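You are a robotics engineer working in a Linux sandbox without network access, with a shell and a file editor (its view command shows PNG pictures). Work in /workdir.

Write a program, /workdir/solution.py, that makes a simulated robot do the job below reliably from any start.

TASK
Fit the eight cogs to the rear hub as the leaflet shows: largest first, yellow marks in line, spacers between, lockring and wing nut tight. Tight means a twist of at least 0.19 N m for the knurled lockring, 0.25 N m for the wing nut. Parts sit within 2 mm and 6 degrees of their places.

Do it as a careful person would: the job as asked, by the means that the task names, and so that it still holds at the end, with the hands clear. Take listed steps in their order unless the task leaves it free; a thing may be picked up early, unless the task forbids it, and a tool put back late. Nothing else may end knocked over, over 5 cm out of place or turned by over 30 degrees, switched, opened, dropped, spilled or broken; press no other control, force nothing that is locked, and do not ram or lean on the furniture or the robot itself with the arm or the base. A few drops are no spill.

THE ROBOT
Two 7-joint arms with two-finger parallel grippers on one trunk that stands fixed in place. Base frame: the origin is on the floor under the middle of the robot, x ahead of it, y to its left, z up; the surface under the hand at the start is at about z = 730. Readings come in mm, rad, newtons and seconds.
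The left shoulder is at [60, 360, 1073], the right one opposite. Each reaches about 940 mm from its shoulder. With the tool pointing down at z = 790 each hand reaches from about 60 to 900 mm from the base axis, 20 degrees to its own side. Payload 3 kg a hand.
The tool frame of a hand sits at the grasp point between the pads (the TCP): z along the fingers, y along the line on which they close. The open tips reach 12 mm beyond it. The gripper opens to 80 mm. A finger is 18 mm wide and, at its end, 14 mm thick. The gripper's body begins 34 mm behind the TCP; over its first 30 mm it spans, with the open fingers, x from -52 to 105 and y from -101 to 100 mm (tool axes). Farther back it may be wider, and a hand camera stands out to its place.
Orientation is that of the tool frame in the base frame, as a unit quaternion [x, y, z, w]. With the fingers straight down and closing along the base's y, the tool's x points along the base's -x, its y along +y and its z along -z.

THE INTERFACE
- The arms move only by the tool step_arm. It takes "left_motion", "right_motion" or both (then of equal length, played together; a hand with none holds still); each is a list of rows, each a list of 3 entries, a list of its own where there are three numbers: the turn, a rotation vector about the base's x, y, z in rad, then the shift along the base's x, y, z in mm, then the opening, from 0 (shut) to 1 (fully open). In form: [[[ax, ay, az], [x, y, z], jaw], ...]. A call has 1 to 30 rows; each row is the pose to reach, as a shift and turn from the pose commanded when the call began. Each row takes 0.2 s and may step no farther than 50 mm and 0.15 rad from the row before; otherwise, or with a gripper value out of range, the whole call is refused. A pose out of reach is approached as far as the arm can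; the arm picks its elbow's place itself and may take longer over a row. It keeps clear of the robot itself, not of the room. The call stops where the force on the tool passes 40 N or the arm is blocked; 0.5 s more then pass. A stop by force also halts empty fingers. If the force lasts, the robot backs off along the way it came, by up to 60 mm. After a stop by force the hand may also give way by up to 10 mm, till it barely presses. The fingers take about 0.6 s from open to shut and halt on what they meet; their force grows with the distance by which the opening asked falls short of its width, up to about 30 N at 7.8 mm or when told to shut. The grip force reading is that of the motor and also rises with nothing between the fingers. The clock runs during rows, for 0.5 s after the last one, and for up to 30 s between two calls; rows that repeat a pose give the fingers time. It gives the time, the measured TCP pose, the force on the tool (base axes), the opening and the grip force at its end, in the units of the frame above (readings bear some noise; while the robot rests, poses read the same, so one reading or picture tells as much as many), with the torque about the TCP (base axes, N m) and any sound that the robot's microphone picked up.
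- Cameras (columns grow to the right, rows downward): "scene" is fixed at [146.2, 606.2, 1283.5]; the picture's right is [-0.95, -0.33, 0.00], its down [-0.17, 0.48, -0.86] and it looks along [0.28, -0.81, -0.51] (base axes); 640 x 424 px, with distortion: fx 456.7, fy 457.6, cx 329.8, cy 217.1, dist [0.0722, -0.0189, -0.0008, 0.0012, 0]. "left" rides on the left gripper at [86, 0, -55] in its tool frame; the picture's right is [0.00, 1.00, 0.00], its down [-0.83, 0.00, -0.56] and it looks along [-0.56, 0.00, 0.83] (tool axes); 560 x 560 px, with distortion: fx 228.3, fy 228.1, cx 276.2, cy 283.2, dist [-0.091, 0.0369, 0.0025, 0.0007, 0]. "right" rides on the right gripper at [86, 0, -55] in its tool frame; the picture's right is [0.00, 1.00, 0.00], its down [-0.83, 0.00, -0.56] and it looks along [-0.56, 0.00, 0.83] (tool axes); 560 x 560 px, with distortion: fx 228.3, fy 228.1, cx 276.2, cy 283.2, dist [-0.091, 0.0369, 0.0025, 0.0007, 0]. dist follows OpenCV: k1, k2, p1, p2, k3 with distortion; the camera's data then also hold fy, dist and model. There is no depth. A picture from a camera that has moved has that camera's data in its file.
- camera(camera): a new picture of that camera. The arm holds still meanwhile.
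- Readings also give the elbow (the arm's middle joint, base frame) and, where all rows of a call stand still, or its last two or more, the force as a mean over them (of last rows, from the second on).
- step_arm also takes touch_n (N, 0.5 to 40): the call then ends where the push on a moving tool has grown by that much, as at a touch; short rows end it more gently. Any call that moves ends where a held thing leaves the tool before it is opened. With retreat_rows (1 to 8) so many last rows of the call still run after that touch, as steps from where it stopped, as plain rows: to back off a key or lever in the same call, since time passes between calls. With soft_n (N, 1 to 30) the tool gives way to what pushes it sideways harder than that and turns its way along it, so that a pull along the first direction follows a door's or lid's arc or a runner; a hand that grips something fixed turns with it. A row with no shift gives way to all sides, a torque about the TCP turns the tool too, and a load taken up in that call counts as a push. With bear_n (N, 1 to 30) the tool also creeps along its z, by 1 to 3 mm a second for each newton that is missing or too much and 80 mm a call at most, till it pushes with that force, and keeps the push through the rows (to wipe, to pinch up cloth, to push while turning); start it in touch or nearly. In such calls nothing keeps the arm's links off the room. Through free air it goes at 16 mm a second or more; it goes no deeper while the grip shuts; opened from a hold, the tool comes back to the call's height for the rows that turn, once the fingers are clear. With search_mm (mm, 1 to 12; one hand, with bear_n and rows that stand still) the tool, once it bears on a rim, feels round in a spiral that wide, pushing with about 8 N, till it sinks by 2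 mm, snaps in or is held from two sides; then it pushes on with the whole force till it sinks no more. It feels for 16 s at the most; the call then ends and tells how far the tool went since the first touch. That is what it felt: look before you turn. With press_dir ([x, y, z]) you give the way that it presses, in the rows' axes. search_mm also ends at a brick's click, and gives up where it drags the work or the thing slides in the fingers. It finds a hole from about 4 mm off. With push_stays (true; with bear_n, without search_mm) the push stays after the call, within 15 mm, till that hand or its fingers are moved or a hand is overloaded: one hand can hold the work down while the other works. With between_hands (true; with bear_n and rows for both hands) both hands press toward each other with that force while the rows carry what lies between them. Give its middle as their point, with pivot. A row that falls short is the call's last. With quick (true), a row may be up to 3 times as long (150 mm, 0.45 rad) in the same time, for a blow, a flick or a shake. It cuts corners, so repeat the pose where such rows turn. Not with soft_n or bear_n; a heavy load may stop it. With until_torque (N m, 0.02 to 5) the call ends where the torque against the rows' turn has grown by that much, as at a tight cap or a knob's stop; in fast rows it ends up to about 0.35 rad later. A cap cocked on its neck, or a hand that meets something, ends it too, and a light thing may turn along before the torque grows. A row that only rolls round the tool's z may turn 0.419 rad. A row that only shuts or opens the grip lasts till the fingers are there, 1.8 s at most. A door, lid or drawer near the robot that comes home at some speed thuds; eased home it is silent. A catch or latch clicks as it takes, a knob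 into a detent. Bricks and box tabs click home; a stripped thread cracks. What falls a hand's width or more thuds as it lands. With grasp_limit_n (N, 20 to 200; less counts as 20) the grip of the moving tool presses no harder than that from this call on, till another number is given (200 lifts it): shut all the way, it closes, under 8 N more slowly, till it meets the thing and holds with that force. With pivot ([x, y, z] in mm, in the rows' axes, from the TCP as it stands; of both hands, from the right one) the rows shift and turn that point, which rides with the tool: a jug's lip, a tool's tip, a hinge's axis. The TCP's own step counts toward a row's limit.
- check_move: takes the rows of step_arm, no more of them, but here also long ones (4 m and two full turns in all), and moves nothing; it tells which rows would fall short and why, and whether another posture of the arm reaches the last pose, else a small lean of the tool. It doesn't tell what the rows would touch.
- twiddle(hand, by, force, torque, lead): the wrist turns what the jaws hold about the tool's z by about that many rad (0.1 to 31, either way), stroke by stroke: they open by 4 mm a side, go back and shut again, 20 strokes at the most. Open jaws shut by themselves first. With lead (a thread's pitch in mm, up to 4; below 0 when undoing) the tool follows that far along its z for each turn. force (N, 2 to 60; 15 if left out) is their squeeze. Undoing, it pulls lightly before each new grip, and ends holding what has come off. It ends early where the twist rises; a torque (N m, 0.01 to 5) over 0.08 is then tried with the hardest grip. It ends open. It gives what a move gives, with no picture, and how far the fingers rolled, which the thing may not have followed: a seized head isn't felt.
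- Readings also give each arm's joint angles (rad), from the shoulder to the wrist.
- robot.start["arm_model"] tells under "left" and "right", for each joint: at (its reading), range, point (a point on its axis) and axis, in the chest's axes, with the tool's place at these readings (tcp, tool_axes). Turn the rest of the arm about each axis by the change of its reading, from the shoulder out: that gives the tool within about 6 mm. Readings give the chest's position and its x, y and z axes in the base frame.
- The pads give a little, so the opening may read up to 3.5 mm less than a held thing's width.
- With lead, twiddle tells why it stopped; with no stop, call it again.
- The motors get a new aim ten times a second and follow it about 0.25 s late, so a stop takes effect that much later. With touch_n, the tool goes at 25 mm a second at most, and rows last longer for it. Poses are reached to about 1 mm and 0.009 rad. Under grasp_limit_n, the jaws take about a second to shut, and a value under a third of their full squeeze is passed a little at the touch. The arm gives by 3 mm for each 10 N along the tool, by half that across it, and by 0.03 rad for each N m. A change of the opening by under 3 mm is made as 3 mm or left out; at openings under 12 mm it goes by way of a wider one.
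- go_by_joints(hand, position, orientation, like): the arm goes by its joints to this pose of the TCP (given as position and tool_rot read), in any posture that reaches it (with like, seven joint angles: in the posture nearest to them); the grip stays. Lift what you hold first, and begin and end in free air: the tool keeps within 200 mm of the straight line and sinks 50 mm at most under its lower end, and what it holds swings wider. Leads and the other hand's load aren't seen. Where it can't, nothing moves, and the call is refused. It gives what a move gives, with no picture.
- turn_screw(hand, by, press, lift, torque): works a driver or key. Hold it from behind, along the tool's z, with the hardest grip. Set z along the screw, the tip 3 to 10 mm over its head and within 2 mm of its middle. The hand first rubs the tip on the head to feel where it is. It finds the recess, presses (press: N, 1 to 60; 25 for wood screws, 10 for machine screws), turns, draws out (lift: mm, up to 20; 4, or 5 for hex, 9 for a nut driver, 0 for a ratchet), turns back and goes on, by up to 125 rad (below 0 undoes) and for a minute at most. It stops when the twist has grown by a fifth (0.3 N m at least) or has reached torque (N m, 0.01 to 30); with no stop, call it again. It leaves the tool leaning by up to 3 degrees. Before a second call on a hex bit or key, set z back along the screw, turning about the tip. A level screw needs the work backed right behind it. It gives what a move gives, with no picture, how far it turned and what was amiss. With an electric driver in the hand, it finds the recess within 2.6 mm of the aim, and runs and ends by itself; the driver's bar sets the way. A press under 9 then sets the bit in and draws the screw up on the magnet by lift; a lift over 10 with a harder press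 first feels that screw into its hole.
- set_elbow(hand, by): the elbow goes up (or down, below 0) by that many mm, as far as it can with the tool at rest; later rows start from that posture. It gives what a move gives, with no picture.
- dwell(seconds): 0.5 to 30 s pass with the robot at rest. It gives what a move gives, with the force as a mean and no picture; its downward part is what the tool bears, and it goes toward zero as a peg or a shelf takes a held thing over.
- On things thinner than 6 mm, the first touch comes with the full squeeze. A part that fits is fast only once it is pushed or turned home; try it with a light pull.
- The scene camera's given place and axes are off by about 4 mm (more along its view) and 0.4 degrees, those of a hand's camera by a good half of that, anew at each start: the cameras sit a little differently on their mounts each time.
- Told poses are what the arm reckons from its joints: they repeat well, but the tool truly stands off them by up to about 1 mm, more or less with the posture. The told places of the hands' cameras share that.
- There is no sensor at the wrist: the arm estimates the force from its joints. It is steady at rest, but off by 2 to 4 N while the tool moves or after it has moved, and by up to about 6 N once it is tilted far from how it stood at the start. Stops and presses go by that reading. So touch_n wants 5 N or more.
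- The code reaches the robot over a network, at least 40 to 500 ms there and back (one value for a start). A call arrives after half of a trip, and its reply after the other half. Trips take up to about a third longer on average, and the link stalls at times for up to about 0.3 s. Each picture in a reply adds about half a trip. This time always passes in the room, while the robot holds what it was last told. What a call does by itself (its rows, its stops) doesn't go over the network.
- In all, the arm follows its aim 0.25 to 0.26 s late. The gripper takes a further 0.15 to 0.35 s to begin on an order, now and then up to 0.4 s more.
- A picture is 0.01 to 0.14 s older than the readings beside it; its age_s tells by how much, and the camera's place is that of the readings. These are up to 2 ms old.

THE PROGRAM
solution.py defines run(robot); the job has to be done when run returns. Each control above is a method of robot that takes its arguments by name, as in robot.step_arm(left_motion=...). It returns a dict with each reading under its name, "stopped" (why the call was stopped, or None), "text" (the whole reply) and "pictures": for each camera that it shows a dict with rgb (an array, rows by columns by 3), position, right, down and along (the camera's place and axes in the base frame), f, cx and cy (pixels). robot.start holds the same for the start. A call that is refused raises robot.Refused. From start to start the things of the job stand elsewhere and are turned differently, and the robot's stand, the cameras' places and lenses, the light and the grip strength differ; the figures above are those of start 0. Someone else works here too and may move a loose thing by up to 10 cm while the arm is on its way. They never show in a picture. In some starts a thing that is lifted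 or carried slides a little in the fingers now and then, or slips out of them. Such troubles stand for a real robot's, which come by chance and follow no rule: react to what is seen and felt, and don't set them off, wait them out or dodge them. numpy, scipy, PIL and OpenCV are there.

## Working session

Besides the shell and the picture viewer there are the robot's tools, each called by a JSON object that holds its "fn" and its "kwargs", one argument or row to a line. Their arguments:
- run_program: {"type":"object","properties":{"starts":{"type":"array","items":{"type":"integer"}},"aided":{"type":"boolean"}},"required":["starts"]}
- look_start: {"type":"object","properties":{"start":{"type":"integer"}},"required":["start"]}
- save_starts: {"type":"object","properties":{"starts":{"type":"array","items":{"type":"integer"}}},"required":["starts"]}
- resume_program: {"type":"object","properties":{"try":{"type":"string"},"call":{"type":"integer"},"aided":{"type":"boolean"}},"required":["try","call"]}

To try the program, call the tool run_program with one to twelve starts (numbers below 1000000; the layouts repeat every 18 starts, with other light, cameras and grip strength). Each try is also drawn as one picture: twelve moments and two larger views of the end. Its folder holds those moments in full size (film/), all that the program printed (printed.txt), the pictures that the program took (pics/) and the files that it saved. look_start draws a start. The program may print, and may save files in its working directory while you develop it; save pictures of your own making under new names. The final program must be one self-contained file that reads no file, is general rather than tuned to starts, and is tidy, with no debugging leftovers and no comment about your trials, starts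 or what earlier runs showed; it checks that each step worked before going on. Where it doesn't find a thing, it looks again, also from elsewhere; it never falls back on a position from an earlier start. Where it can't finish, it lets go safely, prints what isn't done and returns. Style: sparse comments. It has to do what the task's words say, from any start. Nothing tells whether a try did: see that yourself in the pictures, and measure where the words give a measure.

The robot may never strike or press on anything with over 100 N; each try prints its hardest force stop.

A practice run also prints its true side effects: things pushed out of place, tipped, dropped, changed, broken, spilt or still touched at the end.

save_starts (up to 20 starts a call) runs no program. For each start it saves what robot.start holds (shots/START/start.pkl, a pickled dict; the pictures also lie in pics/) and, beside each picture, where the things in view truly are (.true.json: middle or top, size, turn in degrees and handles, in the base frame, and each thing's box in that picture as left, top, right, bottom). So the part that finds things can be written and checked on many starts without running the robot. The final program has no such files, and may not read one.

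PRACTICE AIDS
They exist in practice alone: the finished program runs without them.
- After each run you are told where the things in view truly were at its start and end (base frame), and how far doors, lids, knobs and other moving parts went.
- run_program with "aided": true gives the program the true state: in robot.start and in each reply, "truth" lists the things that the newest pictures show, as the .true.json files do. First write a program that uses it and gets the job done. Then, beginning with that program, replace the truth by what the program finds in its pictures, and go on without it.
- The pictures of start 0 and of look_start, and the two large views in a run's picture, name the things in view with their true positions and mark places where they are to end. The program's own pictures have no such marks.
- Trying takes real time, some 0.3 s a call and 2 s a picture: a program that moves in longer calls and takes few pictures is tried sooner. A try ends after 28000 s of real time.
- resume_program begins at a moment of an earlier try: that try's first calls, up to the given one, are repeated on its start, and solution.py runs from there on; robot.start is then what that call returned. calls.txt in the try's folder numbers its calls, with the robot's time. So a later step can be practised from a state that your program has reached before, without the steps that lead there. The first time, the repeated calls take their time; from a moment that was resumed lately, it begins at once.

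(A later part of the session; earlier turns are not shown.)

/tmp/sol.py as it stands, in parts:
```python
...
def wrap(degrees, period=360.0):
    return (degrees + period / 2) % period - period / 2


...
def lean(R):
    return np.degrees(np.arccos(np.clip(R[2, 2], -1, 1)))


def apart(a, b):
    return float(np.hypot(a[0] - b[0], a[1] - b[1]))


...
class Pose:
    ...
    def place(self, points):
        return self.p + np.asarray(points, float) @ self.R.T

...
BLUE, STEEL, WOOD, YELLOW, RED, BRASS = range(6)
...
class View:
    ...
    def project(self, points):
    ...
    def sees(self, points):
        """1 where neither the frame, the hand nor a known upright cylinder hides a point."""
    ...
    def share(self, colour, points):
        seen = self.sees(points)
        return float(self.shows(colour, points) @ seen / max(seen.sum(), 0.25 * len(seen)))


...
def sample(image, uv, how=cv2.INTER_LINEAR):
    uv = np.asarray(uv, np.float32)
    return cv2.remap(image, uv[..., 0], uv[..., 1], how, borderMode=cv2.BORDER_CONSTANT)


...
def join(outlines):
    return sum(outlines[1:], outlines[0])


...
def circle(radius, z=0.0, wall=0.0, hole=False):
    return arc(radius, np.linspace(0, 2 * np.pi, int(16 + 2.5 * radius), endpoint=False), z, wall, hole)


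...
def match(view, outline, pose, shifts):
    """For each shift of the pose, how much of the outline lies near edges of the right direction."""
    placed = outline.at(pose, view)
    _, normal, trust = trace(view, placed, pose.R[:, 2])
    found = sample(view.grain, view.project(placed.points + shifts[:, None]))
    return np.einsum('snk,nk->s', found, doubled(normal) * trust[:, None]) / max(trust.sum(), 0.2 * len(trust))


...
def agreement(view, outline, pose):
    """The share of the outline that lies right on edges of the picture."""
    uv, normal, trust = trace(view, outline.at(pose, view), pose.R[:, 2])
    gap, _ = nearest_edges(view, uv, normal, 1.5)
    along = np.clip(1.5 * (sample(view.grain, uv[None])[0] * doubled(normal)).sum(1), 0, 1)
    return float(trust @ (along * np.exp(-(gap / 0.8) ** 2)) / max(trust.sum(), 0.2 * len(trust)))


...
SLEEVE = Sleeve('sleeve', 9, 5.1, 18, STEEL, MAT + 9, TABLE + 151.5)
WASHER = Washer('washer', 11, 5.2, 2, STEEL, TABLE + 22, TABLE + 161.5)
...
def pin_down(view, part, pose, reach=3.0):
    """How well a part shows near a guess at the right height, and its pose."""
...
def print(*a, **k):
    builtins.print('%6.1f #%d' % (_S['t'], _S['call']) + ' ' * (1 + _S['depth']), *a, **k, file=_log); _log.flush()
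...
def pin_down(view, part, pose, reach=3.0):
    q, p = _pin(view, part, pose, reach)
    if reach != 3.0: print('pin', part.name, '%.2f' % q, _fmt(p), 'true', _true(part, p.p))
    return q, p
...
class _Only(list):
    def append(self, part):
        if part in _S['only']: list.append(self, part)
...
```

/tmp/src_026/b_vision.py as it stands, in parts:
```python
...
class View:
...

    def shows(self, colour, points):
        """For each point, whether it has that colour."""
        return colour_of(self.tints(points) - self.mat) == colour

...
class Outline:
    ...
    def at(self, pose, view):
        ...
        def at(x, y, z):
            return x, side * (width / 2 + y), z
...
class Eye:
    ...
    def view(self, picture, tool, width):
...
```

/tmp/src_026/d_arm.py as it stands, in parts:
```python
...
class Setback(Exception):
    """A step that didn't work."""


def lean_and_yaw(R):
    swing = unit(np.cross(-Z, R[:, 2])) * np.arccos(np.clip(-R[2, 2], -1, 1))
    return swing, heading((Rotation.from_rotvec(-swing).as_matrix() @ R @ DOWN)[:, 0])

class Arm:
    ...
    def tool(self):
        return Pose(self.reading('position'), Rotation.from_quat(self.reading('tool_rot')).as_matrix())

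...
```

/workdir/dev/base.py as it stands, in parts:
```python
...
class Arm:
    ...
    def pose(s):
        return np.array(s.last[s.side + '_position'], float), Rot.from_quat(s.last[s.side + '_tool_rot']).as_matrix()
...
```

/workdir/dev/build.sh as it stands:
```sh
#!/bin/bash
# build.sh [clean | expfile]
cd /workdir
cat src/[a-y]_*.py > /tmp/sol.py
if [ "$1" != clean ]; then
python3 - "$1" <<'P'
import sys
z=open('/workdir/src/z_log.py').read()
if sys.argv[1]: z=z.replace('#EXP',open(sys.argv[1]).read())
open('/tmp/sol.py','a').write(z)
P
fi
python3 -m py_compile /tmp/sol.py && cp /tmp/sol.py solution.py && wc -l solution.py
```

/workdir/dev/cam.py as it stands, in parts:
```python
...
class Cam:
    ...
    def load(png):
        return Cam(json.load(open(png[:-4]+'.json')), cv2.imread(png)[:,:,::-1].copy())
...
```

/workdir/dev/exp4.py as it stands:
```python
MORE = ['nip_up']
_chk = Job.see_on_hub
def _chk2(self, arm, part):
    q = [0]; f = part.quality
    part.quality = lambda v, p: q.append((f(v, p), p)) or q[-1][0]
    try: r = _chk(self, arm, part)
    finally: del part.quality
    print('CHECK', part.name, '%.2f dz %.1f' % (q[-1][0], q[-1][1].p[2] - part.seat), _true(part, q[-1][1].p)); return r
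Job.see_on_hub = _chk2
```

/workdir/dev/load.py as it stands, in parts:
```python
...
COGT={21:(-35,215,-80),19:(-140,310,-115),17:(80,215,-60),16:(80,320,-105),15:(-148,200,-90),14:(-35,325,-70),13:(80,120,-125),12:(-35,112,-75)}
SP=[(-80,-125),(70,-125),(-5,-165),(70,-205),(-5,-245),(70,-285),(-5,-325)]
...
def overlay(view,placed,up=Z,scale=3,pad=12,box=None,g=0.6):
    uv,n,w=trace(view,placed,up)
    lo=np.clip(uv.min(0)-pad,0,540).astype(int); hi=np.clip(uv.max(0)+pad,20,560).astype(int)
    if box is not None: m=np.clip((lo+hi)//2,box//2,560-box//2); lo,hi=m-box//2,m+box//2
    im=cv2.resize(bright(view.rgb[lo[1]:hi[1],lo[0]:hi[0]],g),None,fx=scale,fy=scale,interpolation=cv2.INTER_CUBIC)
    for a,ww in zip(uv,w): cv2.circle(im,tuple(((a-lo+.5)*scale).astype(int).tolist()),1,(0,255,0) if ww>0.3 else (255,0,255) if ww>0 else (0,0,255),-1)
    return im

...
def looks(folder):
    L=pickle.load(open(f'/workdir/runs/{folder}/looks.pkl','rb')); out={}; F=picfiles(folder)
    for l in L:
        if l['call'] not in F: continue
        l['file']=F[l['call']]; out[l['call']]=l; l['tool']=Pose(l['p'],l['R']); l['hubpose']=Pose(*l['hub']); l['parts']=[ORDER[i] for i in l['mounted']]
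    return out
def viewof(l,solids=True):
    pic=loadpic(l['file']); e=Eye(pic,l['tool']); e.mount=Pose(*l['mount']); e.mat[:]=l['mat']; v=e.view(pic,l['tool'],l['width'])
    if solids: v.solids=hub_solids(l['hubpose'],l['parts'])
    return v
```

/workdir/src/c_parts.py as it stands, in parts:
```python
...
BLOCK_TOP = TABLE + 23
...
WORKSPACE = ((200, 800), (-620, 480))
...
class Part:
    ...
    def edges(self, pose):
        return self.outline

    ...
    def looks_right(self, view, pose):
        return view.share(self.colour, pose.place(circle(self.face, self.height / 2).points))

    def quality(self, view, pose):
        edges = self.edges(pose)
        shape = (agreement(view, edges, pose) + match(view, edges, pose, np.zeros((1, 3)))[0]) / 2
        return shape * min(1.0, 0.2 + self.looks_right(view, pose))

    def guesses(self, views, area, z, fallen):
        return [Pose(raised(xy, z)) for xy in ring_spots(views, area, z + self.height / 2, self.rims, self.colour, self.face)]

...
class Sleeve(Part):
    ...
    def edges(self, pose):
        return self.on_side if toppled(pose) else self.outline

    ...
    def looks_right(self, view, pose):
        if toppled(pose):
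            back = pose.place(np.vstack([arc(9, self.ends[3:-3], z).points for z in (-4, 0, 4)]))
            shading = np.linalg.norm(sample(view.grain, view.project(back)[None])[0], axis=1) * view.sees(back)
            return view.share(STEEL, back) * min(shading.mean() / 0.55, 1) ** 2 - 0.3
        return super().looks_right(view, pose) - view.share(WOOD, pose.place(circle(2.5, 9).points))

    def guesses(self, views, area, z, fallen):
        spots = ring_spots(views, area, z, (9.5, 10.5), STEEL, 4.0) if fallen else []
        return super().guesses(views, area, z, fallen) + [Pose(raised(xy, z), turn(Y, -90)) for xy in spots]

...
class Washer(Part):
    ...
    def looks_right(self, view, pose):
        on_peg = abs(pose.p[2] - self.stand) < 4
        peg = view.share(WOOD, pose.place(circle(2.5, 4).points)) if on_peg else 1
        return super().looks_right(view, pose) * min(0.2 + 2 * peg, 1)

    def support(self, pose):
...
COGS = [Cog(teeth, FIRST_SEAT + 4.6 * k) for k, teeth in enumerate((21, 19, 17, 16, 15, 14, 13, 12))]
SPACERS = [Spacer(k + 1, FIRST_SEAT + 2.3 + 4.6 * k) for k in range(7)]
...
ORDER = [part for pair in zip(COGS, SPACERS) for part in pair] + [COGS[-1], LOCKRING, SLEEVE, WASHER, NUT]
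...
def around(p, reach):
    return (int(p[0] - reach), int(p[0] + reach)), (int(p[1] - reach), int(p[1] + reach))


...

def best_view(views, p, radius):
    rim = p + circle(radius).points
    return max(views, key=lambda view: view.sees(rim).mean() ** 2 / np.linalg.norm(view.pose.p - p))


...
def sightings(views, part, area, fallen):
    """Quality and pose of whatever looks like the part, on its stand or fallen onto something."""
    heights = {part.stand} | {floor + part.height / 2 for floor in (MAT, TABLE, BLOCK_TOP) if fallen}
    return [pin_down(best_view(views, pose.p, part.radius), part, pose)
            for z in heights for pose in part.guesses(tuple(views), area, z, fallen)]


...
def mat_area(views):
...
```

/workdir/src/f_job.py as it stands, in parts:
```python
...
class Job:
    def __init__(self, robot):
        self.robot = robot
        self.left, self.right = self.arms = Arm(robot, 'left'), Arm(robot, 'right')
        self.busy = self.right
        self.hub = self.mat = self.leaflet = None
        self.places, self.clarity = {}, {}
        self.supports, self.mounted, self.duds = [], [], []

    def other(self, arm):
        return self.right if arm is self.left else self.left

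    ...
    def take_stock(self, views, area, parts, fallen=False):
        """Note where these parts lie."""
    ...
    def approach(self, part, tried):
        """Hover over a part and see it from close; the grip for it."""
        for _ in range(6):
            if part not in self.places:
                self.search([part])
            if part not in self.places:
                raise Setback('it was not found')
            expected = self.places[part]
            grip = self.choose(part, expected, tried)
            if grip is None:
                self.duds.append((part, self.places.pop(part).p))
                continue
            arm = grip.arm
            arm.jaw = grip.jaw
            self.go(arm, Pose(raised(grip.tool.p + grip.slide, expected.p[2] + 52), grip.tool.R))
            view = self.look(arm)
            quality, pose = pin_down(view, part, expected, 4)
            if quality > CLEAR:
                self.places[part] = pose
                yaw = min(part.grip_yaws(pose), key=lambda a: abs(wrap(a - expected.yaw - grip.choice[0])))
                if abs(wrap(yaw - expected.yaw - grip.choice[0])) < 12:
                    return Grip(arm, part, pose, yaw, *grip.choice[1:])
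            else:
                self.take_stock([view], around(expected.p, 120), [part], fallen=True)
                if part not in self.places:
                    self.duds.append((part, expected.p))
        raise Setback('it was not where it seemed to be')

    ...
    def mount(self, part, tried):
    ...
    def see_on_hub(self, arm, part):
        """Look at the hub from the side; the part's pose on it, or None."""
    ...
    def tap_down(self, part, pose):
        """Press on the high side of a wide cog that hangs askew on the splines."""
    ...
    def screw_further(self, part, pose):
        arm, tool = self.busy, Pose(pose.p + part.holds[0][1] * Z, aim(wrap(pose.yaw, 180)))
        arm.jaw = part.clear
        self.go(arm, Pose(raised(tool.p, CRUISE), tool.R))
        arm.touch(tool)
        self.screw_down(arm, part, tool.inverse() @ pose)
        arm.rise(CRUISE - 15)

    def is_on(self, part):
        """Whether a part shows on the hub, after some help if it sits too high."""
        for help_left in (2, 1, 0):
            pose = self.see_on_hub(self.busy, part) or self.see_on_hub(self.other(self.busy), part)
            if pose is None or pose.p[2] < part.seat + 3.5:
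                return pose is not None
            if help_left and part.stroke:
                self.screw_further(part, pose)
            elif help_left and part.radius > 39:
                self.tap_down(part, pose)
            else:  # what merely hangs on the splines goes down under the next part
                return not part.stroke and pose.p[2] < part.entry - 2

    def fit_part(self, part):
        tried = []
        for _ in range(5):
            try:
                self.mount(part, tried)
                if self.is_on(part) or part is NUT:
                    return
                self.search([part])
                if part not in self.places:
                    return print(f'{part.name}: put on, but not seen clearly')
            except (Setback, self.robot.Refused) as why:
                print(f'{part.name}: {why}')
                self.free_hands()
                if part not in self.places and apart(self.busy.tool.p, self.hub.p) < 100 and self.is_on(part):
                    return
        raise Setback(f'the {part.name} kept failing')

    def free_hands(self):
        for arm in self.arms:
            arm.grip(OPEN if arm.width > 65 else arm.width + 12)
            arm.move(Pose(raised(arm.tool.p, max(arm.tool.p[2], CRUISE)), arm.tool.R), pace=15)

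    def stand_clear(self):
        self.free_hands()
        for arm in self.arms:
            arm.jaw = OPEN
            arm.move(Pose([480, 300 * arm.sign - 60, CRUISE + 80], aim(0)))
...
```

View /tmp/a.png

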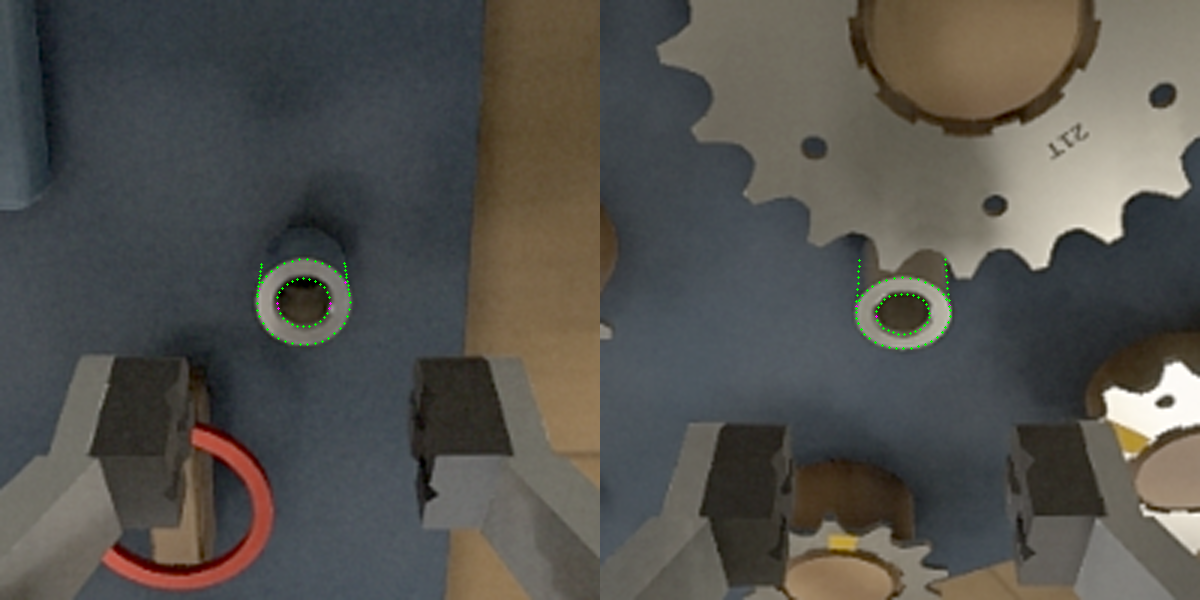

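```bash
cd /workdir && grep -h "take_stock None 21" runs/027_start5[13]/log.txt | sed 's/.*12g/12g/'; grep -A22 "search .sleeve" runs/027_start51/log.txt | grep "take_stock None" | cut -c1-150; cat > /tmp/s2.py <<'E'
exec(open('/workdir/dev/load.py').read())
SL=[(309,-126),(371,99),(420,200),(653,-27),(265,-247),(578,-242),(695,-82),(658,-40),(491,113),(318,-201),(559,-31),(485,240),(516,124),(383,-237),(376,255),(395,-386),(542,93),(348,88)]
def stats(v,P,rf,zf,zc):
    face=P.place(circle(rf,zf).points); c=P.place(circle(2.5,zc).points)
    tf=np.median(sample(v.tone,v.project(face)[None])[0].mean(1)); tc=np.median(sample(v.tone,v.project(c)[None])[0].mean(1))
    return '%.2f wood %.1f steel %.1f'%(tc/tf,v.share(WOOD,c),v.share(STEEL,face))
for f in sorted(os.listdir('runs')):
    if f<'024' or not os.path.exists(f'runs/{f}/looks.pkl'): continue
    L=looks(f); n=int(f.split('start')[1])%18
    o=[];w=[]
    for c,l in L.items():
        if c>45 or 'find_stripe' in l['by'] or 'line_up' in l['by']: continue
        v=viewof(l); H=l['hubpose'].p
        for part,P,a,out in ((SLEEVE,Pose([*SL[n],748]),(7,9,9),o),(WASHER,Pose([H[0]-140,H[1]-60,752]),(8,1,4),w)):
            if n==4 and part is SLEEVE or v.sees(P.place(circle(12).points)).mean()<0.9 or apart(v.pose.p,P.p)>190: continue
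            q,Q=pin_down(v,part,P)
            e=part.outline; sh=(agreement(v,e,Q)+match(v,e,Q,np.zeros((1,3)))[0])/2
            if sh>0.3: out.append('[%.2f/%.2f %s]'%(q,sh,stats(v,Q,*a)))
    print(f,'S',*o[:3],'\n             W',*w[:3])
E
python3 /tmp/s2.py
```

```text
  30.0 #18    < take_stock None cpu 2.4 
  36.9 #22    < take_stock None cpu 1.9 
  42.4 #25    < take_stock None cpu 1.9 sle:0.64(496 -98 762)
024_start0 S [0.64/0.64 0.40 wood 0.0 steel 1.0] 
             W [0.61/0.61 1.33 wood 1.0 steel 1.0] [0.67/0.67 1.16 wood 0.8 steel 1.0] [0.89/0.89 0.85 wood 0.6 steel 1.0]
024_start10 S [0.84/0.84 0.23 wood 0.2 steel 1.0] 
             W [0.62/0.62 1.21 wood 1.0 steel 1.0]
024_start3 S [0.71/0.71 0.47 wood 0.0 steel 1.0] [0.70/0.79 0.47 wood 0.3 steel 1.0] 
             W [0.55/0.55 1.30 wood 1.0 steel 1.0] [0.45/0.45 1.32 wood 1.0 steel 1.0] [0.56/0.56 1.07 wood 0.8 steel 1.0]
024_start7 S [0.73/0.73 0.46 wood 0.0 steel 1.0] [0.77/0.77 0.45 wood 0.0 steel 1.0] 
             W [0.51/0.51 1.31 wood 1.0 steel 1.0] [0.50/0.87 0.86 wood 0.1 steel 1.0] [0.49/0.49 1.14 wood 0.7 steel 1.0]
024_start9 S [0.57/0.69 0.45 wood 0.4 steel 1.0] 
             W [0.56/0.56 1.32 wood 1.0 steel 1.0]
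025_start0 S [0.53/0.68 0.53 wood 0.4 steel 1.0] 
             W [0.61/0.61 1.34 wood 1.0 steel 1.0]
025_start13 S [0.76/0.76 0.49 wood 0.0 steel 1.0] [0.48/0.64 0.64 wood 0.5 steel 1.0] 
             W [0.62/0.62 1.32 wood 1.0 steel 1.0]
025_start16 S [0.86/0.86 0.32 wood 0.0 steel 1.0] [0.16/0.79 0.36 wood 1.0 steel 1.0] [0.13/0.67 0.36 wood 1.0 steel 1.0] 
             W [0.60/0.60 1.17 wood 1.0 steel 1.0]
025_start3 S [0.34/0.65 0.53 wood 0.7 steel 1.0] [0.67/0.67 0.46 wood 0.0 steel 1.0] 
             W [0.59/0.59 1.32 wood 1.0 steel 1.0] [0.51/0.51 1.33 wood 1.0 steel 1.0] [0.53/0.53 1.17 wood 1.0 steel 1.0]
025_start4 S 
             W [0.57/0.57 1.32 wood 1.0 steel 1.0]
025_start9 S [0.49/0.66 0.52 wood 0.5 steel 1.0] 
             W [0.53/0.53 1.29 wood 1.0 steel 1.0]
026_start0 S [0.69/0.69 0.54 wood 0.0 steel 1.0] [0.25/0.58 0.63 wood 0.8 steel 1.0] 
             W [0.60/0.60 1.30 wood 1.0 steel 1.0] [0.55/0.55 1.03 wood 0.7 steel 1.0]
026_start9 S [0.48/0.68 0.48 wood 0.5 steel 1.0] 
             W [0.55/0.55 1.23 wood 1.0 steel 1.0] [0.56/0.56 0.99 wood 1.0 steel 1.0]
027_start37 S [0.43/0.76 0.54 wood 0.6 steel 1.0] [0.22/0.75 0.44 wood 0.9 steel 1.0] 
             W [0.55/0.55 1.21 wood 1.0 steel 1.0]
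027_start38 S [0.69/0.79 0.60 wood 0.3 steel 1.0] [0.67/0.84 0.17 wood 0.4 steel 1.0] 
             W [0.59/0.59 1.31 wood 1.0 steel 1.0] [0.55/0.81 0.95 wood 0.1 steel 1.0]
027_start39 S [0.62/0.62 0.61 wood 0.0 steel 1.0] [0.75/0.75 0.51 wood 0.1 steel 1.0] 
             W [0.52/0.52 1.21 wood 1.0 steel 1.0] [0.56/0.56 0.99 wood 0.5 steel 1.0]
027_start41 S [0.86/0.86 0.42 wood 0.0 steel 1.0] [0.15/0.75 0.40 wood 1.0 steel 1.0] [0.91/0.91 0.23 wood 0.0 steel 1.0] 
             W [0.61/0.61 1.21 wood 1.0 steel 1.0] [0.54/0.54 1.01 wood 0.8 steel 1.0] [0.94/0.94 0.80 wood 0.6 steel 1.0]
027_start42 S [0.80/0.80 0.52 wood 0.0 steel 1.0] [0.78/0.78 0.45 wood 0.0 steel 1.0] 
             W [0.59/0.59 1.24 wood 1.0 steel 1.0] [0.65/0.65 0.96 wood 0.7 steel 1.0]
027_start44 S [0.90/0.90 0.36 wood 0.0 steel 1.0] [0.58/0.83 0.41 wood 0.5 steel 1.0] [0.15/0.76 0.41 wood 1.0 steel 1.0] 
             W [0.59/0.59 1.25 wood 1.0 steel 1.0] [0.93/0.93 0.88 wood 0.5 steel 1.0] [0.56/0.56 1.10 wood 0.8 steel 1.0]
027_start47 S [0.45/0.45 0.25 wood 0.0 steel 1.0] 
             W [0.57/0.57 1.31 wood 1.0 steel 1.0] [0.49/0.49 1.01 wood 0.6 steel 1.0]
027_start48 S [0.84/0.84 0.32 wood 0.1 steel 1.0] [0.85/0.85 0.47 wood 0.0 steel 1.0] [0.44/0.71 0.57 wood 0.6 steel 1.0] 
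             W [0.56/0.56 1.33 wood 1.0 steel 1.0] [0.45/0.45 0.96 wood 0.7 steel 1.0]
027_start50 S [0.59/0.80 0.52 wood 0.5 steel 1.0] [0.73/0.73 0.70 wood 0.1 steel 1.0] 
             W [0.65/0.65 1.31 wood 1.0 steel 1.0] [0.48/0.48 1.02 wood 1.0 steel 1.0]
027_start51 S [0.32/0.83 0.26 wood 0.8 steel 1.0] 
             W [0.55/0.55 1.25 wood 1.0 steel 1.0]
027_start52 S [0.83/0.83 0.31 wood 0.0 steel 1.0] [0.74/0.74 0.49 wood 0.0 steel 1.0] [0.28/0.66 0.44 wood 0.8 steel 1.0] 
             W [0.57/0.57 1.23 wood 1.0 steel 1.0] [0.57/0.57 1.01 wood 0.7 steel 1.0]
027_start53 S [0.85/0.85 0.38 wood 0.0 steel 1.0] 
             W [0.60/0.60 1.31 wood 1.0 steel 1.0]
```

```bash
cd /workdir && python3 - <<'E'
p='src/c_parts.py'; s=open(p).read()
def rep(a,b):
    global s
    assert s.count(a)==1,(s.count(a),a)
    s=s.replace(a,b)
rep("""    def quality(self, view, pose):
""","""    def lit_inside(self, view, pose, z):
        \"\"\"1 if the middle is as light as the face, as with a peg in it; 0 if it is a dark bore.\"\"\"
        middle, face = (view.lightness(pose.place(ring.points))
                        for ring in (circle(2.5, z), circle(self.face, self.height / 2)))
        return np.clip((middle / face - 0.62) / 0.22, 0, 1)

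    def quality(self, view, pose):
""")
rep("""        return super().looks_right(view, pose) - view.share(WOOD, pose.place(circle(2.5, 9).points))
""","""        on_tray = pose.p[2] < BLOCK_TOP + 12
        return super().looks_right(view, pose) - on_tray * self.lit_inside(view, pose, 9)
""")
rep("""        peg = view.share(WOOD, pose.place(circle(2.5, 4).points)) if on_peg else 1
        return super().looks_right(view, pose) * min(0.2 + 2 * peg, 1)
""","""        return super().looks_right(view, pose) * (self.lit_inside(view, pose, 4) if on_peg else 1)
""")
open(p,'w').write(s)
p='src/b_vision.py'; s=open(p).read()
rep("""    def shows(self, colour, points):
""","""    def lightness(self, points):
        return np.median(sample(self.tone, self.project(points)[None])[0].mean(1)) + 1

    def shows(self, colour, points):
""")
open(p,'w').write(s)
E
cat > /tmp/s3.py <<'E'
exec(open('/workdir/dev/load.py').read())
l=looks('027_start51')[25]; v=viewof(l)
S=sorted(sightings([v],SLEEVE,around(v.pose.p,150),True),key=lambda s:-s[0])[:4]
ims=[]
for q,P in S:
    print('%.2f'%q,P.p,lean(P.R)); ims.append(overlay(v,SLEEVE.edges(P).at(P,v),P.R[:,2],box=100,scale=3))
cv2.imwrite('/tmp/a.png',np.hstack(ims)[:,:,::-1])
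E
python3 /tmp/s3.py
```

```text
0.20 [561.6  176.71 762.  ] 89.9999999997227
0.17 [535.27 159.63 739.  ] 89.99999999968858
0.14 [ 492.55 -119.03  739.  ] 0.0
0.14 [ 493.41 -113.99  748.  ] 0.0
```

View /tmp/a.png

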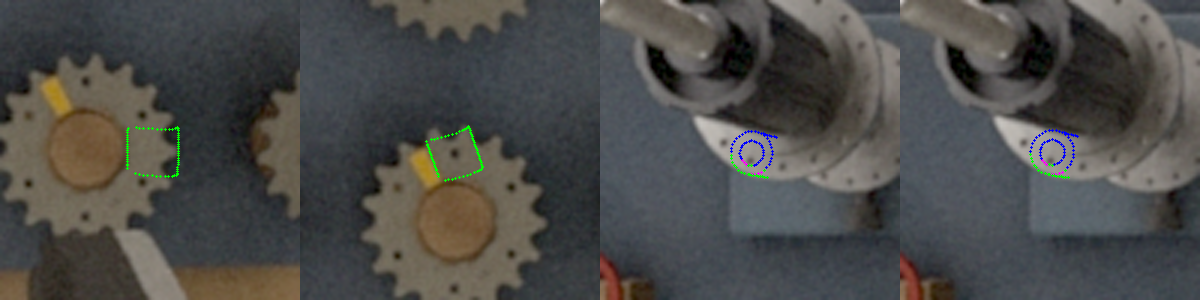

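```bash
cd /workdir && python3 - <<'E'
p='src/c_parts.py'; s=open(p).read()
def rep(a,b):
    global s
    assert s.count(a)==1,(s.count(a),a)
    s=s.replace(a,b)
rep("""    return [pin_down(best_view(views, pose.p, part.radius), part, pose)
            for z in heights for pose in part.guesses(tuple(views), area, z, fallen)]
""","""    guesses = [(best_view(views, pose.p, part.radius), pose)
               for z in heights for pose in part.guesses(tuple(views), area, z, fallen)]
    return [pin_down(view, part, pose) for view, pose in guesses if in_sight(view, pose.p, part.radius) > 0.55]
""")
rep("""def best_view(views, p, radius):
    rim = p + circle(radius).points
    return max(views, key=lambda view: view.sees(rim).mean() ** 2 / np.linalg.norm(view.pose.p - p))
""","""def in_sight(view, p, radius):
    return view.sees(p + circle(radius).points).mean()


def best_view(views, p, radius):
    return max(views, key=lambda view: in_sight(view, p, radius) ** 2 / np.linalg.norm(view.pose.p - p))
""")
open(p,'w').write(s)
p='src/d_arm.py'; s=open(p).read()
rep('''    """A step that didn't work."""
''','''    """A step that didn't work."""


class Missing(Setback):
    """A part that is nowhere on the tray."""
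''')
open(p,'w').write(s)
p='src/f_job.py'; s=open(p).read()
rep("""                raise Setback('it was not found')
""","""                self.duds = []
                raise Missing('it was not found')
""")
a=s.index("    def fit_part"); b=s.index("    def free_hands")
s=s[:a]+'''    def fit_part(self, part):
        tried, put_on = [], False
        for _ in range(5):
            try:
                self.mount(part, tried)
                put_on = True
                if self.is_on(part):
                    return
            except (Setback, self.robot.Refused) as why:
                print(f'{part.name}: {why}')
                self.free_hands()
                missing = isinstance(why, Missing)
                lost_at_hub = part not in self.places and apart(self.busy.tool.p, self.hub.p) < 100
                if missing and put_on or (missing or lost_at_hub) and self.is_on(part):
                    return
        raise Setback(f'the {part.name} kept failing')

'''+s[b:]
open(p,'w').write(s)
E
cat > dev/survey.py <<'E'
exec(open('/workdir/dev/load.py').read())
SL=[(309,-126),(371,99),(420,200),(653,-27),(265,-247),(578,-242),(695,-82),(658,-40),(491,113),(318,-201),(559,-31),(485,240),(516,124),(383,-237),(376,255),(395,-386),(542,93),(348,88)]
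seen=set()
for f in sorted(os.listdir('runs'))[::-1]:
    n=int(f.split('start')[1])
    if f<sys.argv[1] or n in seen or not os.path.exists(f'runs/{f}/looks.pkl'): continue
    seen.add(n); L=looks(f); n%=18
    ls=[l for l in L.values() if 'survey' in l['by'] and 'find_stripe' not in l['by'] and 'search' not in l['by']]
    if len(ls)<4: continue
    V=[viewof(l) for l in ls[:4]]
    j=Job.__new__(Job); j.hub=ls[0]['hubpose']; j.places={}; j.clarity={}; j.duds=[]; j.mat=mat_area(V); H=j.hub.p[:2]
    j.take_stock(V,WORKSPACE,ORDER)
    bad=[]
    for p in ORDER:
        if p not in j.places: bad.append(p.name+' missing'); continue
        d=j.places[p].p[:2]-H
        want=[COGT[p.teeth][:2]] if p.teeth else SP if p in SPACERS else [np.array(SL[n])-H] if p is SLEEVE else [(-140,-60)] if p is WASHER else None
        if want and min(apart(d,w) for w in want)>4: bad.append('%s at %s'%(p.name,d))
        if p.teeth and abs(wrap(j.places[p].yaw+90-COGT[p.teeth][2]))>4: bad.append('%s yaw'%p.name)
    print(f,n,'cogs %.2f'%min(j.clarity.get(p,0) for p in COGS),' '.join('%s %.2f%s'%(p.name[:4],j.clarity[p],(j.places[p].p[:2]-H).round()) for p in ORDER[15:] if p in j.places),bad)
E
python3 dev/survey.py 023
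```

```text
027_start53 17 cogs 0.73 lock 0.78[-139.   99.] wash 0.60[-140.  -60.] wing 0.79[-141. -270.] ['sleeve missing']
027_start52 16 cogs 0.65 lock 0.67[-133.  117.] slee 0.83[-38. 159.] wash 0.57[-140.  -60.] wing 0.71[-140. -270.] []
027_start51 15 cogs 0.68 lock 0.68[-150.   96.] slee 0.83[ -85. -322.] wash 0.56[-140.  -60.] wing 0.79[-141. -271.] []
027_start50 14 cogs 0.74 lock 0.85[-139.  100.] slee 0.80[-103.  271.] wash 0.65[-140.  -60.] wing 0.76[-140. -270.] []
027_start48 12 cogs 0.70 lock 0.68[-139.  100.] slee 0.84[ 37. 189.] wash 0.60[-139.  -60.] wing 0.77[-124. -277.] []
027_start47 11 cogs 0.68 lock 0.73[-141.   99.] slee 0.45[  3. 304.] wash 0.57[-139.  -61.] wing 0.66[-139. -271.] []
027_start44 8 cogs 0.77 lock 0.84[-140.   99.] slee 0.90[ 12. 177.] wash 0.59[-140.  -60.] wing 0.74[-140. -270.] []
027_start42 6 cogs 0.73 lock 0.77[-125.  118.] slee 0.80[116.  33.] wash 0.59[-140.  -60.] wing 0.75[-128. -260.] []
027_start41 5 cogs 0.66 lock 0.78[-119.  118.] slee 0.86[ 98. -77.] wash 0.62[-140.  -60.] wing 0.84[-140. -270.] []
027_start39 3 cogs 0.70 lock 0.71[-131.  120.] slee 0.62[124. -12.] wash 0.51[-139.  -60.] wing 0.74[-139. -270.] []
027_start38 2 cogs 0.73 lock 0.77[-155.   96.] slee 0.84[-60. 264.] wash 0.59[-141.  -60.] wing 0.68[-156. -259.] []
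027_start37 1 cogs 0.75 lock 0.82[-139.  100.] slee 0.76[-108.  164.] wash 0.56[-140.  -60.] wing 0.76[-140. -270.] []
026_start9 9 cogs 0.73 lock 0.76[-139.   99.] slee 0.68[-162. -138.] wash 0.56[-140.  -62.] wing 0.68[-155. -266.] []
026_start0 0 cogs 0.70 lock 0.78[-140.  101.] slee 0.69[-171.   40.] wash 0.60[-140.  -60.] wing 0.67[-158. -270.] []
025_start4 4 cogs 0.71 lock 0.73[-139.   98.] wash 0.57[-140.  -60.] wing 0.77[-120. -284.] ['sleeve missing']
025_start3 3 cogs 0.73 lock 0.84[-132.  119.] slee 0.65[123. -12.] wash 0.57[-140.  -59.] wing 0.72[-141. -270.] []
025_start16 16 cogs 0.65 lock 0.75[-132.  115.] slee 0.86[-37. 157.] wash 0.60[-140.  -59.] wing 0.77[-140. -269.] []
025_start13 13 cogs 0.71 lock 0.80[-130.  118.] slee 0.76[ -98. -172.] wash 0.62[-141.  -59.] wing 0.73[-140. -269.] []
024_start7 7 cogs 0.66 lock 0.67[-137.   99.] slee 0.73[ 79. -25.] wash 0.51[-140.  -61.] wing 0.79[-140. -270.] []
024_start10 10 cogs 0.72 lock 0.73[-138.   99.] slee 0.84[81. 33.] wash 0.62[-140.  -60.] wing 0.74[-144. -287.] []
023_start2 2 cogs 0.70 lock 0.74[-155.   95.] slee 0.90[-61. 263.] wash 0.58[-140.  -60.] wing 0.68[-154. -258.] []
```

```bash
cd /workdir && python3 - <<'E'
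p='src/f_job.py'; s=open(p).read()
a=s.index("    def is_on(self"); b=s.index("    def free_hands")
s=s[:a]+'''    def is_on(self, part):
        """Whether a part shows on the hub, from either side. One that sits too high is helped down."""
        for help_left in (2, 1, 0):
            poses = []
            for arm in (self.busy, self.other(self.busy)):
                poses += filter(None, [self.see_on_hub(arm, part)])
                if poses and poses[-1].p[2] < part.seat + 3.5:
                    return True
                if poses and lean(poses[-1].R) > 5:
                    break
            if not poses:
                return False
            pose = min(poses, key=lambda pose: pose.p[2])
            if help_left and part.stroke:
                self.screw_further(part, pose)
            elif help_left and part.radius > 39:
                self.tap_down(part, pose)
            elif not part.stroke and pose.p[2] < part.entry - 2:
                return True  # what merely hangs on the splines goes down under the next part
        raise Setback(f'the {part.name} sits too high')

    def fit_part(self, part):
        tried, put_on = [], False
        for _ in range(5):
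            try:
                self.mount(part, tried)
                put_on = at_hub = True
            except (Setback, self.robot.Refused) as why:
                missing = isinstance(why, Missing)
                if missing and put_on:
                    return print(f'{part.name}: put on, but not seen clearly')
                print(f'{part.name}: {why}')
                self.free_hands()
                at_hub = missing or part not in self.places and apart(self.busy.tool.p, self.hub.p) < 100
            if at_hub and self.is_on(part):
                return
        raise Setback(f'the {part.name} kept failing')

'''+s[b:]
open(p,'w').write(s)
E
dev/lg 027_start37 22 82 130 | grep -v let_go | cut -c1-130 | sed -n '3,45p'
```

```text
 47.2 #24 . l 8 549.9 -64.4 941.3 y0.2 t0.4 w 40.0 g 29.7 F [-0.4, -0.2, 1.1] Tz -0.09 q7 0.8 
 47.2 #25 < in_hand P(549.8 -64.4 931.8 y0.2 l0.4) q 0.69 true []
 47.2 #25 < spot_hub True P(480.0 -65.6 870.5 y-179.7 l0.0) agree 0.49
 50.1 #26 . l 7 480.4 -65.5 941.2 y0.2 t0.2 w 40.0 g 30.2 F [1.3, -1.2, -0.2] Tz 0.01 q7 0.9 
 50.1 #27 < in_hand P(480.1 -65.5 931.7 y0.2 l0.2) q 0.75 true []
 50.1 #27 < spot_hub True P(480.2 -65.0 870.5 y-179.7 l0.0) agree 0.44
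 53.8 #28 . l 11 480.2 -65.4 889.3 y-0.3 t0.2 w 40.0 g 30.5 F [0.4, 0.7, 1.4] Tz 0.07 q7 0.9 {touch_n: 8} 
 55.1 #29 . l 2 480.5 -65.2 889.5 y0.2 t0.3 w 40.0 g 29.8 F [0.2, 0.0, 1.0] Tz 0.03 q7 1.0 
 67.5 #30 . l 3 480.0 -64.9 887.6 y-0.6 t0.5 w 39.8 g 29.6 F [-0.8, 0.4, 1.2] Tz -0.05 q7 0.9 FEEL [0.0, 0.1, -0.3], STOP 3 (left 
 67.5 #30 < deep_enough True P(479.8 -64.8 878.1 y-0.6 l0.5)
 67.5 #30 > screw_down left lockring P(0.2 0.0 9.5 y180.0 l180.0)
 69.2 #31 . l 3 480.0 -64.9 887.6 y-0.6 t0.5 w 51.9 g 0.1 F [-0.6, 0.1, 0.6] Tz -0.05 q7 0.9 
 69.2 #31 < screw_down None
 70.4 #32 . l 2 479.8 -64.7 935.0 y-0.6 t0.6 w 51.9 g 0.0 F [-1.3, 0.1, 1.9] Tz 0.05 q7 0.9 
 70.4 #32 > is_on lockring
 70.4 #32 > see_on_hub left lockring
 73.9 #33 . l 13 480.6 59.2 950.2 y90.1 t33.9 w 79.7 g 0.1 F [0.3, -0.7, 0.2] Tz 0.03 q7 1.3 
 75.5 #34 . l 4 480.6 60.9 896.8 y90.0 t34.1 w 79.7 g 0.1 F [-1.1, 0.3, 0.6] Tz -0.04 q7 1.1 
 75.5 #35 < spot_hub True P(480.9 -63.7 870.5 y-179.7 l0.0) agree 0.36
 75.5 #35 CHECK lockring 0.71 dz 7.1 []
 75.5 #35 < see_on_hub P(480.8 -63.9 879.1 y-179.7 l0.0)
 75.5 #35 > screw_further lockring P(480.8 -63.9 879.1 y-179.7 l0.0)
 77.9 #36 . l 2 480.2 60.8 949.5 y90.0 t34.1 w 51.9 g 0.1 F [-0.6, 0.0, 1.2] Tz 0.17 q7 1.3 
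 81.5 #37 . l 14 481.0 -63.9 950.6 y0.1 t0.2 w 51.9 g 0.1 F [-2.1, -1.3, -0.3] Tz -0.12 q7 0.9 
 85.0 #38 . l 13 481.0 -64.3 888.3 y0.6 t0.2 w 51.9 g 0.1 F [-2.7, -0.1, 2.5] Tz 0.04 q7 0.9 {touch_n: 8} 
 85.0 #38 > screw_down left lockring P(0.0 0.0 9.5 y-0.0 l180.0)
 88.7 #39 . l 12 479.8 -63.8 887.8 y105.8 t0.2 w 40.0 g 30.8 F [-2.3, -1.8, 1.9] Tz 0.1 q7 -3.1 
 90.5 #40 . l 3 481.1 -64.1 888.7 y105.8 t0.2 w 51.9 g 0.1 F [-1.4, 1.1, 2.1] Tz 0.0 q7 -3.1 
 94.0 #41 . l 13 480.8 -64.3 887.8 y9.8 t0.2 w 51.9 g 0.1 F [1.6, -0.3, 0.4] Tz 0.09 q7 1.1 
 97.8 #42 . l 13 480.0 -63.7 887.1 y105.5 t0.2 w 40.0 g 31.4 F [-6.4, 0.6, -0.1] Tz 0.0 q7 -3.1 
 99.7 #43 . l 3 480.8 -64.2 887.8 y106.1 t0.2 w 51.9 g 0.1 F [1.3, -0.2, -0.6] Tz 0.01 q7 -3.1 
 103.1 #44 . l 13 481.0 -64.0 887.3 y10.0 t0.0 w 51.9 g 0.0 F [-0.3, -0.7, -0.8] Tz 0.12 q7 1.1 
 107.0 #45 . l 13 480.1 -63.8 886.2 y105.6 t0.1 w 39.8 g 31.2 F [-5.5, 0.3, 2.0] Tz 0.06 q7 -3.1 
 109.0 #46 . l 3 480.9 -64.1 887.1 y106.3 t0.0 w 51.9 g 0.0 F [0.3, 0.8, 1.7] Tz 0.09 q7 -3.1 
 112.6 #47 . l 13 480.6 -64.3 886.6 y10.0 t0.2 w 51.9 g 0.1 F [0.0, 0.5, 1.6] Tz -0.07 q7 1.1 
 116.4 #48 . l 13 480.1 -64.0 885.6 y105.8 t0.0 w 39.8 g 30.6 F [-2.1, -0.2, 1.0] Tz -0.11 q7 -3.1 
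 118.3 #49 . l 3 481.1 -64.4 886.8 y106.2 t0.0 w 51.7 g 0.0 F [0.5, -0.4, -0.2] Tz -0.08 q7 -3.1 
 121.7 #50 . l 13 480.6 -64.4 886.3 y10.2 t0.1 w 51.7 g 0.1 F [0.3, -0.2, 0.6] Tz 0.03 q7 1.1 
 125.6 #51 . l 13 480.1 -64.0 885.1 y105.7 t0.2 w 39.8 g 30.5 F [-2.6, 1.4, 0.4] Tz 0.0 q7 -3.1 
 127.2 #52 . l 3 480.6 -64.3 885.8 y106.3 t0.2 w 51.7 g 0.0 F [-1.7, -0.1, 1.1] Tz 0.03 q7 -3.1 
 130.7 #53 . l 13 481.3 -63.5 885.5 y10.0 t0.3 w 51.7 g 0.0 F [0.9, -0.6, -0.8] Tz -0.05 q7 1.1 
 134.5 #54 . l 13 480.2 -63.8 884.3 y106.0 t0.2 w 39.8 g 30.7 F [-2.2, 0.5, 0.1] Tz 0.08 q7 -3.1 
 136.3 #55 . l 3 481.0 -63.9 885.0 y106.5 t0.2 w 51.9 g 0.1 F [0.4, 0.0, 1.1] Tz 0.08 q7 -3.1 
```

```bash
cd /workdir && dev/build.sh dev/exp4.py
```

```text
1539 solution.py
```

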